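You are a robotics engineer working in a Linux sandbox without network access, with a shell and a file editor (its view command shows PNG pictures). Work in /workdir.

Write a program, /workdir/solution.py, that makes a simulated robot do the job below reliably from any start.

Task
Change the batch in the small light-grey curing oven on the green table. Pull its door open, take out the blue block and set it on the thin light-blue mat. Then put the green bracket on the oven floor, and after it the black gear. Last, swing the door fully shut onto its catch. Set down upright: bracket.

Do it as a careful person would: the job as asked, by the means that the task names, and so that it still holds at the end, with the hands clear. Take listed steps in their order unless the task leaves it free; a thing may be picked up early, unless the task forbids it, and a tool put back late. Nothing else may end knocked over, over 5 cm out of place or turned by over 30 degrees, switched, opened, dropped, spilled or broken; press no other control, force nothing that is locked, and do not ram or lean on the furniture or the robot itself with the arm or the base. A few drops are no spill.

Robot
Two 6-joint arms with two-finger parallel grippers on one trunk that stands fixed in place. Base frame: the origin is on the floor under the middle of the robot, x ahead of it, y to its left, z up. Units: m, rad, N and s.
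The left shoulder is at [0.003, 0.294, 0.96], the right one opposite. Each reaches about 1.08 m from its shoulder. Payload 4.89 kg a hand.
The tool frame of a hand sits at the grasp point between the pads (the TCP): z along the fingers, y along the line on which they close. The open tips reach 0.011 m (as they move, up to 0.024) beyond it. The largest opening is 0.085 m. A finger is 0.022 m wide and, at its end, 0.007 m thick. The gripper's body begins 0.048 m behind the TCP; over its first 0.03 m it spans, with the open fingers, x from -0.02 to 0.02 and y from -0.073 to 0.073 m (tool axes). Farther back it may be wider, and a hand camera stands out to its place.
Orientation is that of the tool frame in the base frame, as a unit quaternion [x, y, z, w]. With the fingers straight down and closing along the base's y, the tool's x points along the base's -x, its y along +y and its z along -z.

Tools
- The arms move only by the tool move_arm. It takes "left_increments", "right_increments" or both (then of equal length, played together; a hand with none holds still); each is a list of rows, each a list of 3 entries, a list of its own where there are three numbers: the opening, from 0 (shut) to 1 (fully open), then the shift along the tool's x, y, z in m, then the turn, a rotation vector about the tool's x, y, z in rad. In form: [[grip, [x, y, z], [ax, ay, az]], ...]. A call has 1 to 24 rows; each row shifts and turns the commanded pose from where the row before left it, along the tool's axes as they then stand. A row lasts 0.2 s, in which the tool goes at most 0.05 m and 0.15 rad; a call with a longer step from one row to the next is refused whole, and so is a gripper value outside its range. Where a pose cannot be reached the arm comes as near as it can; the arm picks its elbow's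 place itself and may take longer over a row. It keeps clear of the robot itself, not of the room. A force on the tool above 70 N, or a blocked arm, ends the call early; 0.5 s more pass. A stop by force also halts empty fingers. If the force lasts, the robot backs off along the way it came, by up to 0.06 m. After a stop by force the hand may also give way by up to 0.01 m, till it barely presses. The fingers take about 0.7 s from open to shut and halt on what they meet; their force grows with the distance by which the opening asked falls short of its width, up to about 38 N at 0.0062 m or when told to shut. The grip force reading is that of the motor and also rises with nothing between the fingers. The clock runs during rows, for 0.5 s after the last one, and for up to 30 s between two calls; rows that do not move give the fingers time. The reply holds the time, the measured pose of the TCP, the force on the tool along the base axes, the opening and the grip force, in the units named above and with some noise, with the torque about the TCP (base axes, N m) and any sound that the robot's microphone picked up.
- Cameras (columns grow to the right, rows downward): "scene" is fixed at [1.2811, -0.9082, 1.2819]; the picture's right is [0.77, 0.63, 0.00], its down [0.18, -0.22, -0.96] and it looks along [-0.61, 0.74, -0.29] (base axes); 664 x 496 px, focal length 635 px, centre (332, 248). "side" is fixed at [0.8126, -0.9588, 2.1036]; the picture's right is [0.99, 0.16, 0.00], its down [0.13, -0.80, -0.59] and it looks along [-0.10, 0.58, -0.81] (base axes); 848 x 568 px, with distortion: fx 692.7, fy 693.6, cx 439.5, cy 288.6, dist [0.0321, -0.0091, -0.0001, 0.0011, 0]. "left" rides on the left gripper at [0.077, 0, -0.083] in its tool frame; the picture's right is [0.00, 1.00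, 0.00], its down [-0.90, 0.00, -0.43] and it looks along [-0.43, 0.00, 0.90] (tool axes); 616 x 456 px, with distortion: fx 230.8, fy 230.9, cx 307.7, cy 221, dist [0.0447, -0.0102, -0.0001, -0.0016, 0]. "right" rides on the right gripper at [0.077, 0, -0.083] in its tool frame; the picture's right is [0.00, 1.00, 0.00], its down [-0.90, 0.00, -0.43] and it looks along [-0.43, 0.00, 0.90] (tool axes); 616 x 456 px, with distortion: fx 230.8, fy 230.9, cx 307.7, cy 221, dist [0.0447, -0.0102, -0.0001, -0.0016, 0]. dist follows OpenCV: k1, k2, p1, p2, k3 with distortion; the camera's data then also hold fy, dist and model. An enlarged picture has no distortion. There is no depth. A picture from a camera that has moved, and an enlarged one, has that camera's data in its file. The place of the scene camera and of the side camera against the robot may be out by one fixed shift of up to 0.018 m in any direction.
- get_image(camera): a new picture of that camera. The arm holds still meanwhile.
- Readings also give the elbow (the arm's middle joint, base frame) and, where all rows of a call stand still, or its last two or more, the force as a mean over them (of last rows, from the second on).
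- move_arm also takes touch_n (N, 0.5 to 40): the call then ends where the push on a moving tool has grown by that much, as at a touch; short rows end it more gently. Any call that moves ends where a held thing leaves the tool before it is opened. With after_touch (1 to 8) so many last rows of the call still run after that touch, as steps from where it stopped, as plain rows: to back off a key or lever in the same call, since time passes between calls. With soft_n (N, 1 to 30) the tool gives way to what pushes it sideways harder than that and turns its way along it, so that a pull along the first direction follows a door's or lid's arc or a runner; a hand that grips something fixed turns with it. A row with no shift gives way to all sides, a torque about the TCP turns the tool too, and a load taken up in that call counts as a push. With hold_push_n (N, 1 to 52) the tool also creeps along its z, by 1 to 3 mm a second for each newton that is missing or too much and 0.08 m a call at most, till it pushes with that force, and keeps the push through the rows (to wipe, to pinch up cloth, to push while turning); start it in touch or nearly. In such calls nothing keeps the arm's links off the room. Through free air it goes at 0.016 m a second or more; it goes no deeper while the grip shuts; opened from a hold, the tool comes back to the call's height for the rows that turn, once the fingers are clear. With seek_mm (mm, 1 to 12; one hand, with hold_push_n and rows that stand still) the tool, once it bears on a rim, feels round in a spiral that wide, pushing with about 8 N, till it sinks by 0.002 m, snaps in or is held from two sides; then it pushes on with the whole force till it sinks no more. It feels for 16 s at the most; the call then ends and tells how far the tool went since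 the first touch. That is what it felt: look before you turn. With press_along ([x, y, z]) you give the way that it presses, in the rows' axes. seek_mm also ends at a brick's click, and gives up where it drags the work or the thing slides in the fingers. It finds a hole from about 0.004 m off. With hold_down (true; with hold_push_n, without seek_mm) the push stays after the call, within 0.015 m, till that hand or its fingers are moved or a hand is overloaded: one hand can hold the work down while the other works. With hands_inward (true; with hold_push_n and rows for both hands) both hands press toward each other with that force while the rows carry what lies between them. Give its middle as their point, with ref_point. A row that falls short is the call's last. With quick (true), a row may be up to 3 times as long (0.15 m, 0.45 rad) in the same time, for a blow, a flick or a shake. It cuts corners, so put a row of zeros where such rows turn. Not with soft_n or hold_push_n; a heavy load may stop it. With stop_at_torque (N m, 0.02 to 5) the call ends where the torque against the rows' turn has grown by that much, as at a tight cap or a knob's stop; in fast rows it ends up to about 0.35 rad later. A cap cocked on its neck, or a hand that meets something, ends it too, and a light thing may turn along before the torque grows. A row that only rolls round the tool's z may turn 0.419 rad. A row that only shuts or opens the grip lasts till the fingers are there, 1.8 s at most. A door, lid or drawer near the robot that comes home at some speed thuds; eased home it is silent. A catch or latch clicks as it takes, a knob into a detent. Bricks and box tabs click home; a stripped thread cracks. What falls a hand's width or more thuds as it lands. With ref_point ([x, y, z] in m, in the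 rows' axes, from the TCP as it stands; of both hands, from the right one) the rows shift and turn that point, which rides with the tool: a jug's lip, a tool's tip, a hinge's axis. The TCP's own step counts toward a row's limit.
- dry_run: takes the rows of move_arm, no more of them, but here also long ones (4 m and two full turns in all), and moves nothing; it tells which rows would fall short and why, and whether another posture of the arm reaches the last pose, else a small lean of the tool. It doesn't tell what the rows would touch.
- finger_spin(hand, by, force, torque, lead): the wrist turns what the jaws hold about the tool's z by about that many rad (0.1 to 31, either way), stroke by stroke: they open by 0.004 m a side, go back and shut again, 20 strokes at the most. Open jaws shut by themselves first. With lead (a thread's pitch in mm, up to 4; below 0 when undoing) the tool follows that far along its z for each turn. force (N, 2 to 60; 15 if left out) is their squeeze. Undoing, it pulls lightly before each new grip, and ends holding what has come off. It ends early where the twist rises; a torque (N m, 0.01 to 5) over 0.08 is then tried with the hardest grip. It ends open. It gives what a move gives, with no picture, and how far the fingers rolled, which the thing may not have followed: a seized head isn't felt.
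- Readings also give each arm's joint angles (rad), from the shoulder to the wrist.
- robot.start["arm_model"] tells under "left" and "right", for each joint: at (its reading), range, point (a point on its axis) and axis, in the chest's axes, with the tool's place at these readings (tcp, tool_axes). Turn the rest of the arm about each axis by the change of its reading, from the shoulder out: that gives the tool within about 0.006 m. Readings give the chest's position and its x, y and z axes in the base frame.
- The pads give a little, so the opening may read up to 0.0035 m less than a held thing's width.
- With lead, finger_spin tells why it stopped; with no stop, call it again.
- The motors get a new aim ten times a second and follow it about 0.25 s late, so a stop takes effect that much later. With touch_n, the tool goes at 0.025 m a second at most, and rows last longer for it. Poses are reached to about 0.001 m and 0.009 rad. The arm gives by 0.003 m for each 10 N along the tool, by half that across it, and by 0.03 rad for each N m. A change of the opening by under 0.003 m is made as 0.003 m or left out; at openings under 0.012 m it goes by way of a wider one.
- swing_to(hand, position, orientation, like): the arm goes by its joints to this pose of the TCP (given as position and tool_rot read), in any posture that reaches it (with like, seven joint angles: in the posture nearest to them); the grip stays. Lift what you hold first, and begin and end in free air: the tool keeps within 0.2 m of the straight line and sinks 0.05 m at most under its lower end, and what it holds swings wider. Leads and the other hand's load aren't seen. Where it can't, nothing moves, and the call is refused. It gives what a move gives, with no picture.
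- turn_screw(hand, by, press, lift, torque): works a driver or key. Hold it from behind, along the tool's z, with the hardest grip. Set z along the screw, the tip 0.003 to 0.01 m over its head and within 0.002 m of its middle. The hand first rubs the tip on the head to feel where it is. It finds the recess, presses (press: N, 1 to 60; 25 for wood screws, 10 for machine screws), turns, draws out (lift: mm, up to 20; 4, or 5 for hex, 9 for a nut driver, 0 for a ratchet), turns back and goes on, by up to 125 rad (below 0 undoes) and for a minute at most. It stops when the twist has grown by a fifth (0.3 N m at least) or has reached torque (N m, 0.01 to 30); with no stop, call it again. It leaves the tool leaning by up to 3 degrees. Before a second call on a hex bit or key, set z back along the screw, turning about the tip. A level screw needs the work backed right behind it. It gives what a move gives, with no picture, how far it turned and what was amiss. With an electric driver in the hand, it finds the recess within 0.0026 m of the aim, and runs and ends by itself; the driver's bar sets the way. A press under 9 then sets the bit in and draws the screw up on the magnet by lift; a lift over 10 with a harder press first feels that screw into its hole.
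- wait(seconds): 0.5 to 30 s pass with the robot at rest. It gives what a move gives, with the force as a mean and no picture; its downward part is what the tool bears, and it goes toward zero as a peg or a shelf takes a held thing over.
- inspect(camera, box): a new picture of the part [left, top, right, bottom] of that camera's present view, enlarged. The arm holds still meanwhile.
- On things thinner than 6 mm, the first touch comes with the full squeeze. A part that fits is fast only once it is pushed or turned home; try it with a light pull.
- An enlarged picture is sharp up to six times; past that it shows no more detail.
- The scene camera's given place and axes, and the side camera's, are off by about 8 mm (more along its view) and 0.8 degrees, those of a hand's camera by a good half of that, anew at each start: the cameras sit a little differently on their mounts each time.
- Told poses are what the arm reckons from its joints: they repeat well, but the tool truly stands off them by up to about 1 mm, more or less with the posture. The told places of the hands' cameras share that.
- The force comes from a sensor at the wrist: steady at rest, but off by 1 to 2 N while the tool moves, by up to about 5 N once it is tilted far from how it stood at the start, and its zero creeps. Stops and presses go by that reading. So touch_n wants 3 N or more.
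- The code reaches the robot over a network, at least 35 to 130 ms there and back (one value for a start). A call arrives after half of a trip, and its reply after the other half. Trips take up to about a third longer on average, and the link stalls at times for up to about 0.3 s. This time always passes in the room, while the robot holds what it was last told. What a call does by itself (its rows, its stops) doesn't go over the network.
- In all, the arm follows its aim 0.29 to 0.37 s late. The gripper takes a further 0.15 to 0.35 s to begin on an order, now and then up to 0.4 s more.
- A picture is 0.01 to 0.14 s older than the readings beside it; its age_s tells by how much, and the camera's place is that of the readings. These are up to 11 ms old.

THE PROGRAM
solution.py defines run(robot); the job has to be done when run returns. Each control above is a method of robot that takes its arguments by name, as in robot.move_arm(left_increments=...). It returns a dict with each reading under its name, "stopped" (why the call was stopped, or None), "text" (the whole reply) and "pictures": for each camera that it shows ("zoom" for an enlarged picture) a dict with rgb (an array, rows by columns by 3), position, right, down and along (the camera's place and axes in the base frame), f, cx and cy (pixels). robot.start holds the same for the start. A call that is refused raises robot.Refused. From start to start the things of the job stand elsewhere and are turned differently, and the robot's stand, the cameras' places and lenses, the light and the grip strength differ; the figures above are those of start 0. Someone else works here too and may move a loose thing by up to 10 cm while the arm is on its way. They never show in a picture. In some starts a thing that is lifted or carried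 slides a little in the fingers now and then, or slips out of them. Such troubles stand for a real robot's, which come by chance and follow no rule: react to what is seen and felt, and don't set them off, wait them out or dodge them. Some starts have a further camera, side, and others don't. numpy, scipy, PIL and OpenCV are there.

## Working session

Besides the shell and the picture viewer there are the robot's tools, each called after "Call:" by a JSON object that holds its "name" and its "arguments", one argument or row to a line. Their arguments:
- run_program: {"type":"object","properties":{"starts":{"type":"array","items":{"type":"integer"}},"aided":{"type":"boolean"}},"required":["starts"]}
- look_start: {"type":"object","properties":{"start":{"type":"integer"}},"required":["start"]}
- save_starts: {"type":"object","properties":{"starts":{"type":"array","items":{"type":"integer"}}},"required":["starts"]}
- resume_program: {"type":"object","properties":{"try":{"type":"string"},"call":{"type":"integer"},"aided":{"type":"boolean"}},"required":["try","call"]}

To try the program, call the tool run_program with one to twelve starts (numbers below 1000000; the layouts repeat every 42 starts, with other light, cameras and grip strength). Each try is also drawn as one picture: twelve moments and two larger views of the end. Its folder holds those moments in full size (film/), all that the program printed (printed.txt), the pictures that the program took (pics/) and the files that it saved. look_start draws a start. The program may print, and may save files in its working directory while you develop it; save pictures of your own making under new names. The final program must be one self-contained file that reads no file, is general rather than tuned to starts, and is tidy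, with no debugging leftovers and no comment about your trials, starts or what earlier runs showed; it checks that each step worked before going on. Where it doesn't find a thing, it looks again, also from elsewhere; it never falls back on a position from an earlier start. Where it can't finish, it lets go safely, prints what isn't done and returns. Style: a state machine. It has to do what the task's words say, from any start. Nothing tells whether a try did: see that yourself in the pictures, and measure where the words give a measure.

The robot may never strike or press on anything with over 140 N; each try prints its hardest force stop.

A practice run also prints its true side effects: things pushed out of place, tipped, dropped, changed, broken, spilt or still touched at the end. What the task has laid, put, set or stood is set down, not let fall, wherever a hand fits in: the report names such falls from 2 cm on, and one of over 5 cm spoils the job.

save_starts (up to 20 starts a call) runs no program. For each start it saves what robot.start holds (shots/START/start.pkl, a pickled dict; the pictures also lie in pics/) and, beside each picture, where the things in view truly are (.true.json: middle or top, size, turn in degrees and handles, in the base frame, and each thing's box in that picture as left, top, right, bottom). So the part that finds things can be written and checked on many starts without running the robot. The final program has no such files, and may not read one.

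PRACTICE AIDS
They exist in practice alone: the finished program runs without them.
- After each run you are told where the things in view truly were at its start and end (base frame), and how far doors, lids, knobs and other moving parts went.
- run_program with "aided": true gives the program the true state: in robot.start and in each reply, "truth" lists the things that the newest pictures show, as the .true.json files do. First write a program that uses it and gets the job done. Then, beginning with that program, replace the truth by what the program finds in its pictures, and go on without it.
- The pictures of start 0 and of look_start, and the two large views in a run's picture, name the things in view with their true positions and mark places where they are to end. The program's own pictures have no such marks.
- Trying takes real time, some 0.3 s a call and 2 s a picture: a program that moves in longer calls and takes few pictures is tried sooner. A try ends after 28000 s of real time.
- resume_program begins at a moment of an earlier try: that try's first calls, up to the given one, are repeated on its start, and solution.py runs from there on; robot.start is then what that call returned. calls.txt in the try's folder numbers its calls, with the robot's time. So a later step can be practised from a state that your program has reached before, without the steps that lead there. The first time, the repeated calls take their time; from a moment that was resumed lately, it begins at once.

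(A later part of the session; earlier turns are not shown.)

```bash
cd /workdir; ls; ls dev src; wc -l src/*.py; cat dev/build.sh; grep -n "DBG" src/*.py
```

```text
__pycache__
dev
pics
runs
shots
solution.py
src
start0
dev:
_all.py
_e.py
blocks.py
build.sh
cams.pkl
ck.py
cmp.py
dbg.py
dl.sh
ed.py
ev.py
exp1.py
exp2.py
exp3.py
exp4.py
exp5.py
exp6.py
exp7.py
exp_drop.py
exp_fault.py
exp_probe.py
exph.py
fake.py
feas.py
inoven.pkl
layouts.py
lib.py
lk.py
log.sh
m1.png
m2.png
mc.py
mcf.py
measure.py
mont.py
o1.txt
o2.txt
pv.py
real.py
sol_020.py
sol_027.py
sol_029.py
src_old
src_v2
src_v3
src_v4
summ.py
summ2.py
t1.py
t10.py
t11.py
t12.py
t13.py
t14.py
t15.py
t16.py
t17.py
t18.py
t19.py
t2.py
t20.py
t21.py
t22.py
t23.py
t24.py
t25.py
t26.py
t27.py
t28.py
t29.py
t3.py
t30.py
t31.py
t32.py
t33.py
t34.py
t35.py
t36.py
t37.py
t38.py
t39.py
t4.py
t40.py
t41.py
t42.py
t43.py
t44.py
t45.py
t46.py
t47.py
t48.py
t49.py
t5.py
t50.py
t51.py
t6.py
t7.py
t8.out
t8.py
t9.py

src:
a_base.py
b_arm.py
c_world.py
d_motion.py
e_oven.py
f_things.py
g_sight.py
h_plans.py
i_job.py
   168 src/a_base.py
   147 src/b_arm.py
   237 src/c_world.py
    96 src/d_motion.py
   181 src/e_oven.py
   145 src/f_things.py
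   318 src/g_sight.py
   449 src/h_plans.py
   509 src/i_job.py
  2250 total
#!/bin/bash
# build.sh [exp file] : dev build
cd /workdir
if [ -n "$1" ]; then cat $(ls src/*.py) dev/dbg.py $1 > solution.py; else cat src/*.py dev/dbg.py > solution.py; fi
python3 -m py_compile solution.py
src/d_motion.py:46:            debug_move(self, len(rows), options)  # DBG
src/d_motion.py:93:            debug_note("resync", round(far, 4), round(turn, 3))  # DBG
src/g_sight.py:267:    debug_fits(thing, fits, possible)  # DBG
src/i_job.py:52:            debug_view(view, reply, self, "dim")  # DBG
src/i_job.py:54:        debug_view(view, reply, self)  # DBG
src/i_job.py:64:                debug_tag("round" if len(places) == 4 and gap < 0.03 else "inside" if gap == 0.02 else "door" if places is DOOR_VIEWS else "close" if gap < 0.03 else "search" if self.surveyed else "survey")  # DBG
src/i_job.py:81:        found = debug_found(self, thing, found, in_oven)  # DBG
src/i_job.py:113:        debug_lying(self, thing, found)  # DBG
src/i_job.py:130:            found = debug_found(self, thing, found, in_oven)  # DBG
src/i_job.py:145:        debug_tag("check")  # DBG
src/i_job.py:147:        debug_note("still there", thing.name, round(offset, 4), match and round(match, 2))  # DBG
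src/i_job.py:215:        debug_oven(self.robot, oven, f"first {edges:.0f}")  # DBG
src/i_job.py:250:                debug_oven(self.robot, oven, f"survey {len(views)} {edges:.0f}")  # DBG
src/i_job.py:313:        debug_door(self, angle)  # DBG
src/i_job.py:336:        debug_plan(self)  # DBG
src/i_job.py:356:        debug_plan(self)  # DBG
src/i_job.py:391:            debug_drop(self, before, T)  # DBG
src/i_job.py:400:            debug_carried(self)  # DBG
src/i_job.py:408:        debug_note("set down dz", round(hand.aim[2, 3] - move.way_out[0][2, 3], 4))  # DBG
src/i_job.py:437:        debug_note("click", hand.heard_click)  # DBG
src/i_job.py:453:        debug_note("TROUBLE", trouble)  # DBG
src/i_job.py:505:        debug_state(job, state)  # DBG
```

```bash
cd /workdir; cat src/a_base.py src/b_arm.py src/c_world.py
```

```text
import collections
import itertools
import math

import cv2
import numpy as np
from scipy import ndimage, optimize
from scipy.spatial.transform import Rotation

rad = math.radians
UP = np.array([0.0, 0.0, 1.0])


class Trouble(Exception):
    """A step could not be carried out."""


# ---------------------------------------------------------------------------
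# Poses and cameras
# ---------------------------------------------------------------------------

def pose(rot=None, pos=None):
    T = np.eye(4)
    if rot is not None:
        T[:3, :3] = rot
    if pos is not None:
        T[:3, 3] = pos
    return T


def rot_z(angle):
    c, s = math.cos(angle), math.sin(angle)
    return np.array([[c, -s, 0.0], [s, c, 0.0], [0.0, 0.0, 1.0]])


def turned_onto(a, b):
    """The least turn that takes one direction onto another."""
    return Rotation.align_vectors([b], [a])[0].as_matrix()


def flat_pose(x, y, z, yaw):
    return pose(rot_z(yaw), (x, y, z))


def yaw_of(T):
    return math.atan2(T[1, 0], T[0, 0])


def apply(T, points):
    return np.asarray(points, float) @ T[:3, :3].T + T[:3, 3]


def shifted(T, step):
    """The pose, or each of the poses, moved by a step given in the base frame."""
    T = np.array(T)
    T[..., :3, 3] += step
    return T


def backed(T, distance):
    """The tool pose drawn back along its fingers."""
    return shifted(T, -distance * T[:3, 2])


def nudged(T, twist):
    """The pose moved by a shift and a rotation vector in its own axes."""
    return T @ pose(Rotation.from_rotvec(twist[3:]).as_matrix(), twist[:3])


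def wrap(angle):
    return (angle + np.pi) % (2 * np.pi) - np.pi


def tool_axes(heading, pitch, roll=0.0):
    """Tool axes for fingers that point along `heading`, `pitch` below level.

    With roll 0 the jaws close level and the camera is on top; with roll pi it is underneath.
    """
    ch, sh, cp, sp = math.cos(heading), math.sin(heading), math.cos(pitch), math.sin(pitch)
    level = np.array([[sp * ch, sh, cp * ch], [sp * sh, -ch, cp * sh], [cp, 0.0, -sp]])
    return level @ rot_z(roll)


def pose_gap(A, B):
    turn = Rotation.from_matrix(A[:3, :3].T @ B[:3, :3]).magnitude()
    return float(np.linalg.norm(A[:3, 3] - B[:3, 3])), float(turn)


def between(A, B, step=0.01, turn=0.05):
    """Poses on the straight way from A (left out) to B."""
    far, angle = pose_gap(A, B)
    n = max(1, math.ceil(far / step), math.ceil(angle / turn))
    vec = Rotation.from_matrix(A[:3, :3].T @ B[:3, :3]).as_rotvec()
    t = np.arange(1, n + 1)[:, None] / n
    out = np.tile(np.eye(4), (n, 1, 1))
    out[:, :3, :3] = A[:3, :3] @ Rotation.from_rotvec(t * vec).as_matrix()
    out[:, :3, 3] = A[:3, 3] + t * (B[:3, 3] - A[:3, 3])
    return out


def through(corners, step=0.025, turn=0.12):
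    """Poses on the straight ways from each corner to the next, the first corner included."""
    return np.vstack([corners[0][None]] + [between(a, b, step, turn) for a, b in zip(corners, corners[1:])])


class View:
    """A picture with the place and lens of its camera."""

    def __init__(self, picture, camera):
        self.camera = camera
        self.rgb = np.ascontiguousarray(picture["rgb"], np.uint8)
        axes = np.column_stack([picture["right"], picture["down"], picture["along"]])
        self.told = pose(Rotation.from_matrix(axes).as_matrix(), picture["position"])
        self.T = self.told
        self.f = np.array([picture["f"], picture.get("fy", picture["f"])], float)
        self.c = np.array([picture["cx"], picture["cy"]], float) - 0.5
        self.dist = np.array(picture.get("dist", np.zeros(5)), float)
        self.size = np.array(self.rgb.shape[1::-1])
        self.in_front, self.door = [], 0.0

    def _distorted(self, x, y):
        k1, k2, p1, p2, k3 = self.dist
        r2 = np.minimum(x * x + y * y, 3.5)
        gain = 1 + r2 * (k1 + r2 * (k2 + r2 * k3))
        return (x * gain + 2 * p1 * x * y + p2 * (r2 + 2 * x * x),
                y * gain + p1 * (r2 + 2 * y * y) + 2 * p2 * x * y)

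    def project(self, points, T=None):
        """Pixels of points in the base frame; those behind the camera land far outside."""
        T = self.T if T is None else T
        p = (np.asarray(points) - T[:3, 3]) @ T[:3, :3]
        depth = np.maximum(p[..., 2], 1e-3)
        x, y = np.clip(p[..., 0] / depth, -9, 9), np.clip(p[..., 1] / depth, -9, 9)
        if self.dist.any():
            x, y = self._distorted(x, y)
        x = np.where(p[..., 2] > 0.01, x, 99.0)
        return np.stack([x, y], -1) * self.f + self.c

    def rays(self, pixels):
        seen = (np.asarray(pixels, float) - self.c) / self.f
        xy = seen.copy()
        for _ in range(8 if self.dist.any() else 0):
            xy += seen - np.stack(self._distorted(xy[..., 0], xy[..., 1]), -1)
        return np.concatenate([xy, np.ones_like(xy[..., :1])], -1) @ self.T[:3, :3].T

    def on_level(self, pixels, z):
        """The points at height z that the pixels show."""
        d = self.rays(pixels)
        reach = (z - self.T[2, 3]) / np.minimum(d[..., 2:], -1e-3)
        return self.T[:3, 3] + d * reach

    def inside(self, pixels, margin=0.0):
        return ((pixels >= margin) & (pixels <= self.size - 1 - margin)).all(-1)

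    def grey(self):
        return cv2.cvtColor(self.rgb, cv2.COLOR_RGB2GRAY).astype(np.float32)

    def unblocked(self):
        """1 where none of the balls `in_front` (the robot) covers the picture, else 0."""
        mask = np.ones(self.rgb.shape[:2], np.float32)
        for middles, radii in self.in_front:
            depths = (middles - self.T[:3, 3]) @ self.T[:3, 2]
            for pixel, radius, depth in zip(self.project(middles), radii, depths):
                if depth > 1.2 * radius and self.inside(pixel, -300):
                    cv2.circle(mask, pixel.round().astype(int).tolist(), int(1.1 * self.f[0] * radius / depth + 2), 0.0, -1)
        return mask


# ---------------------------------------------------------------------------
# Arm kinematics and shape
# ---------------------------------------------------------------------------

UPPER_ARM, FOREARM, WRIST_LINK, HAND_LENGTH = 0.425, 0.392, 0.1, 0.242
SHOULDER_SIDE, ELBOW_SIDE, WRIST_SIDE = 0.138, 0.007, 0.134
MAX_OPENING = 0.085
HAND_CAMERA = np.array([0.077, 0.0, -0.083])
JOINT_LOW = np.array([-2.90, -1.55, 0.20, -1.08, 0.25, -3.02])
JOINT_HIGH = np.array([2.90, 1.85, 2.75, 4.68, 2.80, 3.02])


def ball_row(a, b, radius, spacing=0.8):
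    """Balls (x, y, z, r) that fill a capsule."""
    a, b = np.array(a, float), np.array(b, float)
    n = max(1, math.ceil(np.linalg.norm(b - a) / (radius * spacing)))
    return np.column_stack([np.linspace(a, b, n + 1), np.full(n + 1, radius)])


def tip_reach(opening):
    """How far the fingertips stand out beyond the TCP."""
    return math.sqrt(0.0575 ** 2 - (opening / 2 - 0.0057) ** 2) - 0.033


def finger_balls(opening):
    """The two pads and their backs in the tool frame."""
    tip, half = tip_reach(opening), opening / 2
    rows = []
    for side in (-1, 1):
        for x in (-0.0075, 0.0075):
            y = side * (half + 0.004)
            rows.append(ball_row((x, y, tip - 0.0035), (x, y, tip - 0.0335), 0.0045, 1.7))
        rows.append(ball_row((0, side * (half + 0.007), tip - 0.025), (0, side * (half + 0.012), tip - 0.05), 0.012, 1.1))
    return np.vstack(rows)


def hand_balls(opening):
    """The gripper's linkage and body, its camera and the box opposite the camera, in the tool frame."""
    tip, half = tip_reach(opening), opening / 2
    rows = [ball_row((0, 0, -0.095), (0, 0, -0.135), 0.042, 0.5),
            [(0.08, 0, -0.09, 0.026), (0.056, 0, -0.104, 0.016), (-0.041, 0, -0.1, 0.014)],
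            [(-0.05, y, z, 0.006) for y in (-0.01, 0.0, 0.01) for z in (-0.085, -0.115)]]
    for side in (-1, 1):
        knuckle = side * (0.052 + 0.22 * half)
        rows.append(np.linspace((0, side * (half + 0.019), tip - 0.052, 0.014), (0, knuckle, -0.077, 0.015), 4))
        rows.append(np.linspace((0, side * (half + 0.004), tip - 0.05, 0.019), (0, side * 0.03, -0.08, 0.025), 3))
    return np.vstack(rows)


class Arm:
    """Kinematics of one arm. The left arm is the mirror image of the right one."""

    SHOULDER = np.vstack([ball_row((0, -0.01, 0), (0, 0.155, 0), 0.064), ball_row((0, 0, -0.1), (0, 0, 0.025), 0.064)])
    HOUSING = np.array(list(itertools.product(np.linspace(-0.049, 0.049, 9), np.linspace(0.07, 0.205, 16), [-0.06])))
    UPPER = np.vstack([ball_row((0, SHOULDER_SIDE, 0.06), (0, SHOULDER_SIDE, 0.38), 0.054),
                       *(ball_row((x, 0.095, UPPER_ARM + z), (x, 0.19, UPPER_ARM + z), 0.024, 1.4) for x in (-0.04, 0.04) for z in (-0.04, 0.048)),
                       ball_row((0, 0.015, UPPER_ARM), (0, 0.155, UPPER_ARM), 0.064)])
    FORE = np.vstack([ball_row((0, ELBOW_SIDE, 0.07), (0, ELBOW_SIDE, 0.36), 0.043),
                      *(ball_row((x, -0.057, FOREARM + 0.039), (x, 0.03, FOREARM + 0.039), 0.018, 1.0) for x in (-0.029, 0.029)),
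                      [(x, -0.057, FOREARM - 0.03, 0.018) for x in (-0.027, 0.027)],
                      ball_row((0, -0.03, FOREARM), (0, 0.1, FOREARM), 0.045)])
    WRIST = ball_row((-0.023, WRIST_SIDE, 0), (0.07, WRIST_SIDE, 0), 0.043, 0.6)
    FLANGE = ball_row((0, 0, -HAND_LENGTH - 0.026), (0, 0, -0.16), 0.045, 0.6)

    def __init__(self, side, start):
        self.side = side
        self.mirror = np.array([1.0, -1.0 if side == "left" else 1.0, 1.0])
        self.base = np.add(start["chest position"], start["arm_model"][side]["point"][0])
        self.low, self.high = JOINT_LOW.copy(), JOINT_HIGH.copy()

    def _mirrored(self, R):
        return R * self.mirror[:, None] * self.mirror

    @staticmethod
    def _links(q):
        """Axes and origins of shoulder, upper arm, forearm, wrist and tool, unmirrored."""
        zero = np.zeros(len(q))
        ahead = np.stack([np.cos(q[:, 0]), np.sin(q[:, 0]), zero], -1)
        across = np.stack([-ahead[:, 1], ahead[:, 0], zero], -1)

        def leaning(angle):
            c, s = np.cos(angle)[:, None], np.sin(angle)[:, None]
            return np.stack([c * ahead - s * UP, across, s * ahead + c * UP], -1)

        upper, fore, wrist = leaning(q[:, 1]), leaning(q[:, 1] + q[:, 2]), leaning(q[:, 1] + q[:, 2] - q[:, 3])
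        elbow = UPPER_ARM * upper[:, :, 2]
        wrist_at = elbow + FOREARM * fore[:, :, 2]
        z = across * np.cos(q[:, 4:5]) - wrist[:, :, 2] * np.sin(q[:, 4:5])
        x = -wrist[:, :, 0] * np.cos(q[:, 5:6]) - np.cross(z, wrist[:, :, 0]) * np.sin(q[:, 5:6])
        tcp = wrist_at + WRIST_SIDE * across + WRIST_LINK * wrist[:, :, 0] + HAND_LENGTH * z
        origin = np.zeros_like(ahead)
        return ((leaning(zero), origin), (upper, origin), (fore, elbow), (wrist, wrist_at),
                (np.stack([x, np.cross(z, x), z], -1), tcp))

    def forward(self, q):
        R, p = self._links(np.atleast_2d(q))[-1]
        T = np.tile(np.eye(4), (len(p), 1, 1))
        T[:, :3, :3], T[:, :3, 3] = self._mirrored(R), p * self.mirror + self.base
        return T if np.ndim(q) == 2 else T[0]

    def inverse(self, T):
        """Joint angles (elbow up, wrist as at the start) for tool poses, and which of them can be had."""
        T = np.asarray(T).reshape(-1, 4, 4)
        R = self._mirrored(T[:, :3, :3])
        x, z = R[:, :, 0], R[:, :, 2]
        centre = (T[:, :3, 3] - self.base) * self.mirror - HAND_LENGTH * z
        radius = np.maximum(np.hypot(centre[:, 0], centre[:, 1]), WRIST_SIDE)
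        q0 = wrap(np.arctan2(centre[:, 1], centre[:, 0]) - np.arcsin(WRIST_SIDE / radius))
        ahead = np.stack([np.cos(q0), np.sin(q0), 0 * q0], -1)
        q4 = np.arccos(np.clip(z[:, 1] * ahead[:, 0] - z[:, 0] * ahead[:, 1], -1, 1))
        lean = np.arctan2(-(z * ahead).sum(-1), -z[:, 2])
        link = np.cos(lean)[:, None] * ahead - np.sin(lean)[:, None] * UP
        q5 = np.arctan2(-(x * np.cross(z, link)).sum(-1), -(x * link).sum(-1))
        wrist = centre - WRIST_LINK * link
        out, up = (wrist * ahead).sum(-1), wrist[:, 2]
        q2 = np.arccos(np.clip((out ** 2 + up ** 2 - UPPER_ARM ** 2 - FOREARM ** 2) / (2 * UPPER_ARM * FOREARM), -1, 1))
        q1 = np.arctan2(out, up) - np.arctan2(FOREARM * np.sin(q2), UPPER_ARM + FOREARM * np.cos(q2))
        q3 = wrap(q1 + q2 - lean - 1.8) + 1.8
        q = np.stack([q0, q1, q2, q3, q4, q5], -1)
        return q, self.allowed(q)

    def wrists(self, q):
        """Where the forearm ends in each posture."""
        return self._links(np.atleast_2d(q))[3][1] * self.mirror + self.base

    def allowed(self, q):
        """Within the joints' ranges, and with the wrist well off the shoulder's axis."""
        out = (UPPER_ARM * np.sin(q[:, 1]) + FOREARM * np.sin(q[:, 1] + q[:, 2])
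               + WRIST_LINK * np.cos(q[:, 1] + q[:, 2] - q[:, 3]))
        return (q >= self.low).all(-1) & (q <= self.high).all(-1) & (out > 0.1)

    def spare(self, obstacles, now):
        """Narrows the first joint's range round `now`: the shoulder's housing hangs as low as the table's top."""
        q = np.zeros((291, 6))
        q[:, 0] = np.linspace(JOINT_LOW[0], JOINT_HIGH[0], len(q))
        outline = (self.HOUSING @ self._links(q)[0][0].transpose(0, 2, 1)) * self.mirror + self.base
        blocked = q[np.min([obstacle.distance(outline).min(1) for obstacle in obstacles], 0) < 0.003, 0]
        self.low[0] = min(now, blocked[blocked < now].max(initial=JOINT_LOW[0]))
        self.high[0] = max(now, blocked[blocked >= now].min(initial=JOINT_HIGH[0]))

    def balls(self, q, tool):
        """For each link, the middles (posture, ball, 3) and the radii of its balls; `tool` rides with the hand."""
        parts = (self.SHOULDER, self.UPPER, self.FORE, self.WRIST, np.vstack([self.FLANGE, tool]) * [*self.mirror, 1])
        return [((part[:, :3] @ R.transpose(0, 2, 1) + p[:, None]) * self.mirror + self.base, part[:, 3])
                for (R, p), part in zip(self._links(np.atleast_2d(q)), parts)]


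# ---------------------------------------------------------------------------
# The things of the job. The oven's frame has its origin on the floor under the hinge,
# x along the shut door toward the handle and y into the oven.
# ---------------------------------------------------------------------------

TABLE_Z, MAT_Z, FLOOR_Z = 0.900, 0.903, 0.940
OVEN_LO, OVEN_HI = np.array([-0.004, 0.021, TABLE_Z]), np.array([0.398, 0.382, 1.199])
CAVITY_LO, CAVITY_HI = np.array([0.017, 0.021, FLOOR_Z]), np.array([0.297, 0.358, 1.170])
DOOR_LO, DOOR_HI = np.array([-0.003, 0.003, 0.930]), np.array([0.298, 0.019, 1.168])
HANDLE = np.array([0.256, -0.032, 1.049])
HANDLE_RADIUS, HANDLE_HALF = 0.006, 0.063
DIAL = ((0.33, -0.002, 1.01), (0.37, 0.021, 1.05))
MAT_HALF, TABLE_EDGE = np.array([0.125, 0.2]), -0.317
BENCH = ((-0.14, -0.36, 0.0), (2.4, 0.6, TABLE_Z + 0.002))
BACK_WALL = ((-0.1, 0.41, 0.0), (2.4, 0.9, 2.2))
ROBOT_BODY = [((-0.13, -0.56, 0.74), (0.17, 0.56, 0.80)), ((-0.085, -0.03, 0.8), (-0.02, 0.03, 1.75)),
              ((-0.12, -0.09, 1.62), (0.08, 0.09, 1.85))]


def oven_walls():
    (x0, y0, z0), (x1, y1, z1) = OVEN_LO, OVEN_HI
    (a0, _, c0), (a1, b1, c1) = CAVITY_LO, CAVITY_HI
    return [((x0, y0, z0), (x1, y1, c0)), ((x0, y0, c1), (x1, y1, z1)), ((x0, y0, z0), (a0, y1, z1)),
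            ((a1, y0, z0), (x1, y1, z1)), ((x0, b1, z0), (x1, y1, z1))]


def door_pose(oven, angle):
    return oven @ pose(rot_z(-angle))


def door_boxes(with_handle=True):
    boxes = [(DOOR_LO, DOOR_HI)]
    if with_handle:
        boxes.append((HANDLE - (HANDLE_RADIUS, HANDLE_RADIUS, HANDLE_HALF), HANDLE + (HANDLE_RADIUS, 0.032, HANDLE_HALF)))
    return boxes


def hidden(eye, points, boxes):
    """Which points lie behind one of the boxes, seen from the eye."""
    ray = points - eye
    ray = np.where(np.abs(ray) < 1e-9, 1e-9, ray)
    covered = np.zeros(ray.shape[:-1], bool)
    for lo, hi in boxes:
        a, b = (lo - eye) / ray, (hi - eye) / ray
        enter, leave = np.minimum(a, b).max(-1), np.maximum(a, b).min(-1)
        covered |= (enter < leave) & (enter < 1) & (leave > 0)
    return covered


def shielded(eye, points, door):
    """Whether the oven or its door hides points from the eye; all in the oven's frame."""
    turn = rot_z(-door)
    return hidden(eye, points, np.array(oven_walls())) | hidden(eye @ turn, points @ turn, [(DOOR_LO, DOOR_HI)])


# ---------------------------------------------------------------------------
# Obstacles and the free space between them
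# ---------------------------------------------------------------------------

GOOD_GAP, LEAST_GAP, SNAG_RADIUS = 0.02, 0.006, 0.012


class Boxes:
    """Boxes, given by two corners, that stand square to one frame; round ones are upright cylinders.

    Fingertips and loads may come much nearer to touchable ones than the rest of the arm may;
    the rest may come nearer by `leeway`.
    """

    def __init__(self, T, corners, touchable=False, is_round=False, leeway=0.0):
        corners = np.array(corners, np.float32).reshape(-1, 2, 3)
        self.rot, self.pos = T[:3, :3].astype(np.float32), T[:3, 3].astype(np.float32)
        self.middle, self.half = corners.mean(1), (corners[:, 1] - corners[:, 0]) / 2
        self.touchable, self.is_round, self.leeway = touchable, is_round, leeway

    def distance(self, points):
        x, y, z = np.moveaxis((points.astype(np.float32) - self.pos) @ self.rot, -1, 0).copy()
        if self.is_round:
            x, y = np.hypot(x, y), np.zeros_like(y)
        nearest = np.full(x.shape, 9.0, np.float32)
        for middle, half in zip(self.middle, self.half):
            a, b, c = (np.maximum(np.abs(p - m) - h, 0) for p, m, h in zip((x, y, z), middle, half))
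            np.minimum(nearest, a * a + b * b + c * c, out=nearest)
        return np.sqrt(nearest)


class Balls:
    """An obstacle made of balls."""

    touchable = False

    def __init__(self, middles, radii):
        self.middles, self.radii = middles.astype(np.float32), radii.astype(np.float32)

    def distance(self, points):
        p = points.astype(np.float32)
        square = (p * p).sum(-1)[..., None] - 2 * p @ self.middles.T + (self.middles ** 2).sum(-1)
        return (np.sqrt(np.maximum(square, 0)) - self.radii).min(-1)


class Clutter:
    """Whatever else stands on the table, from a map of heights over the cells of the oven's frame."""

    touchable = False
    CELL = 0.01
    X, Y = np.arange(-0.10, 1.0, CELL), np.arange(-0.40, 0.40, CELL)
    Z = TABLE_Z + np.arange(0.5, 32) * CELL

    def __init__(self, oven, heights):
        self.to_oven, self.heights = np.linalg.inv(oven), heights
        solid = self.Z - TABLE_Z < heights[..., None]
        self.field = np.where(solid, -0.5, ndimage.distance_transform_edt(~solid)).astype(np.float32) * self.CELL

    @classmethod
    def cells(cls):
        return np.stack(np.meshgrid(cls.X, cls.Y, indexing="ij"), -1)

    def distance(self, points):
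        index = (apply(self.to_oven, points) - (self.X[0], self.Y[0], self.Z[0])) / self.CELL
        within = np.clip(index, 0, np.array(self.field.shape) - 1)
        near = ndimage.map_coordinates(self.field, np.moveaxis(within, -1, 0), order=1)
        beyond = np.linalg.norm(index - within, axis=-1) * self.CELL
        return np.where(beyond > 0.02, np.hypot(np.maximum(near, 0), beyond), near)


def gap_between(a, b):
    """For each posture, the least gap between two sets of balls."""
    (A, ra), (B, rb) = a, b
    square = (A * A).sum(-1)[:, :, None] - 2 * A @ B.transpose(0, 2, 1) + (B * B).sum(-1)[:, None]
    return (np.sqrt(np.maximum(square, 0)) - ra[:, None] - rb).min((1, 2))


def gap_to(obstacles, middles, radii, delicate):
    """The least gap of each set of balls; the last `delicate` balls may come near touchable things."""
    least = np.full(len(middles), 9.0)
    for obstacle in obstacles:
        gap = obstacle.distance(middles) - radii
        if obstacle.touchable:
            gap[:, -delicate:] *= 5
            gap[:, :-delicate] += obstacle.leeway
        least = np.minimum(least, gap.min(1))
    return least


class Space:
    """Tells how clear of its surroundings an arm is, and finds ways through them.

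    The wrist also keeps off the `snags`: the places where it was when the arm ran into something.
    """

    def __init__(self, arm, obstacles, opening, snags=()):
        self.arm, self.obstacles, self.snags = arm, obstacles, snags
        self.tool = np.vstack([hand_balls(opening), finger_balls(opening)])
        self.tips = len(finger_balls(opening))

    def gaps(self, q):
        """The least gap for each posture."""
        shoulder, upper, fore, wrist, tool = self.arm.balls(q, self.tool)
        middles, radii = (np.concatenate([part[k] for part in (upper, fore, wrist, tool)], 1 - k) for k in (0, 1))
        hand = (tool[0][:, -len(self.tool)::3], tool[1][-len(self.tool)::3])
        trunk = (np.concatenate([shoulder[0], upper[0][:, ::2]], 1), np.concatenate([shoulder[1], upper[1][::2]]))
        ends = (np.concatenate([wrist[0], tool[0][:, :-self.tips:2], fore[0][:, -4:]], 1),
                np.concatenate([wrist[1], tool[1][:-self.tips:2], fore[1][-4:]]))
        own = np.minimum(gap_between(ends, trunk), gap_between(hand, fore)) - 0.005
        for snag in self.snags:
            own = np.minimum(own, np.linalg.norm(self.arm.wrists(q) - snag, axis=1) - SNAG_RADIUS)
        return np.minimum(gap_to(self.obstacles, middles, radii, self.tips), own)

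    def rate(self, poses):
        """The least gap for each tool pose; -1 for those out of reach."""
        q, ok = self.arm.inverse(poses)
        gaps = np.full(len(q), -1.0)
        for first in range(0, ok.sum(), 1000):
            these = np.flatnonzero(ok)[first:first + 1000]
            gaps[these] = self.gaps(q[these])
        return gaps

    def rate_way(self, poses):
        """The least gap along a row of poses; -1 where the arm can't follow it."""
        q, ok = self.arm.inverse(np.array(poses))
        if not ok.all() or np.abs(np.diff(q, axis=0)).max(initial=0) > 0.8:
            return -1.0
        return float(self.gaps(q).min())

    def route(self, start, goal, margin=0.03, rounds=1500):
        """Corners of a free way through joint space, or None."""
        weight = np.array([0.7, 0.7, 0.5, 0.3, 0.3, 0.1])
        ends = np.array([start, goal])
        end_gap = self.gaps(ends) - 0.003
        rng = np.random.default_rng(0)

        def length(a, b):
            return np.linalg.norm((a - b) * weight, axis=-1)

        def free_part(a, b):
            q = np.linspace(a, b, 2 + int(length(a, b) / 0.015))[1:]
            away = length(q[:, None], ends)
            need = np.minimum(margin, (end_gap + 0.12 * away).min(1))
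            good = (self.arm.allowed(q) | (away[:, 0] < 0.05)) & (self.gaps(q) >= need)
            return q[:np.argmin(np.append(good, False))], good.all()

        def branch(tree, k):
            nodes, parents = tree
            return [] if k < 0 else branch(tree, parents[k]) + [nodes[k]]

        def grow(tree, aim, limit):
            nodes, parents = tree
            k = int(np.argmin(length(np.array(nodes), aim)))
            part = min(1.0, limit / max(length(nodes[k], aim), 1e-9))
            q, whole = free_part(nodes[k], nodes[k] + part * (aim - nodes[k]))
            if len(q) == 0:
                return None, False
            nodes.append(q[-1] if whole else q[len(q) // 2])
            parents.append(k)
            return nodes[-1], whole and part == 1.0

        if free_part(start, goal)[1]:
            return ends
        trees = [([start], [-1]), ([goal], [-1])]
        low, high = np.maximum(ends.min(0) - 1.0, self.arm.low), np.minimum(ends.max(0) + 1.0, self.arm.high)
        for k in range(rounds):
            new, _ = grow(trees[k % 2], rng.uniform(low, high), 0.25)
            if new is not None and grow(trees[1 - k % 2], new, 9.0)[1]:
                way = branch(trees[0], len(trees[0][0]) - 1) + branch(trees[1], len(trees[1][0]) - 1)[-2::-1]
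                break
        else:
            return None
        for _ in range(80):
            if len(way) < 3:
                break
            i, j = np.sort(rng.choice(len(way) - 1, 2, replace=False))
            a, b = (way[k] + rng.random() * (way[k + 1] - way[k]) for k in (i, j))
            if free_part(a, b)[1]:
                way = way[:i + 1] + [a, b] + way[j + 1:]
        return np.array(way)
```

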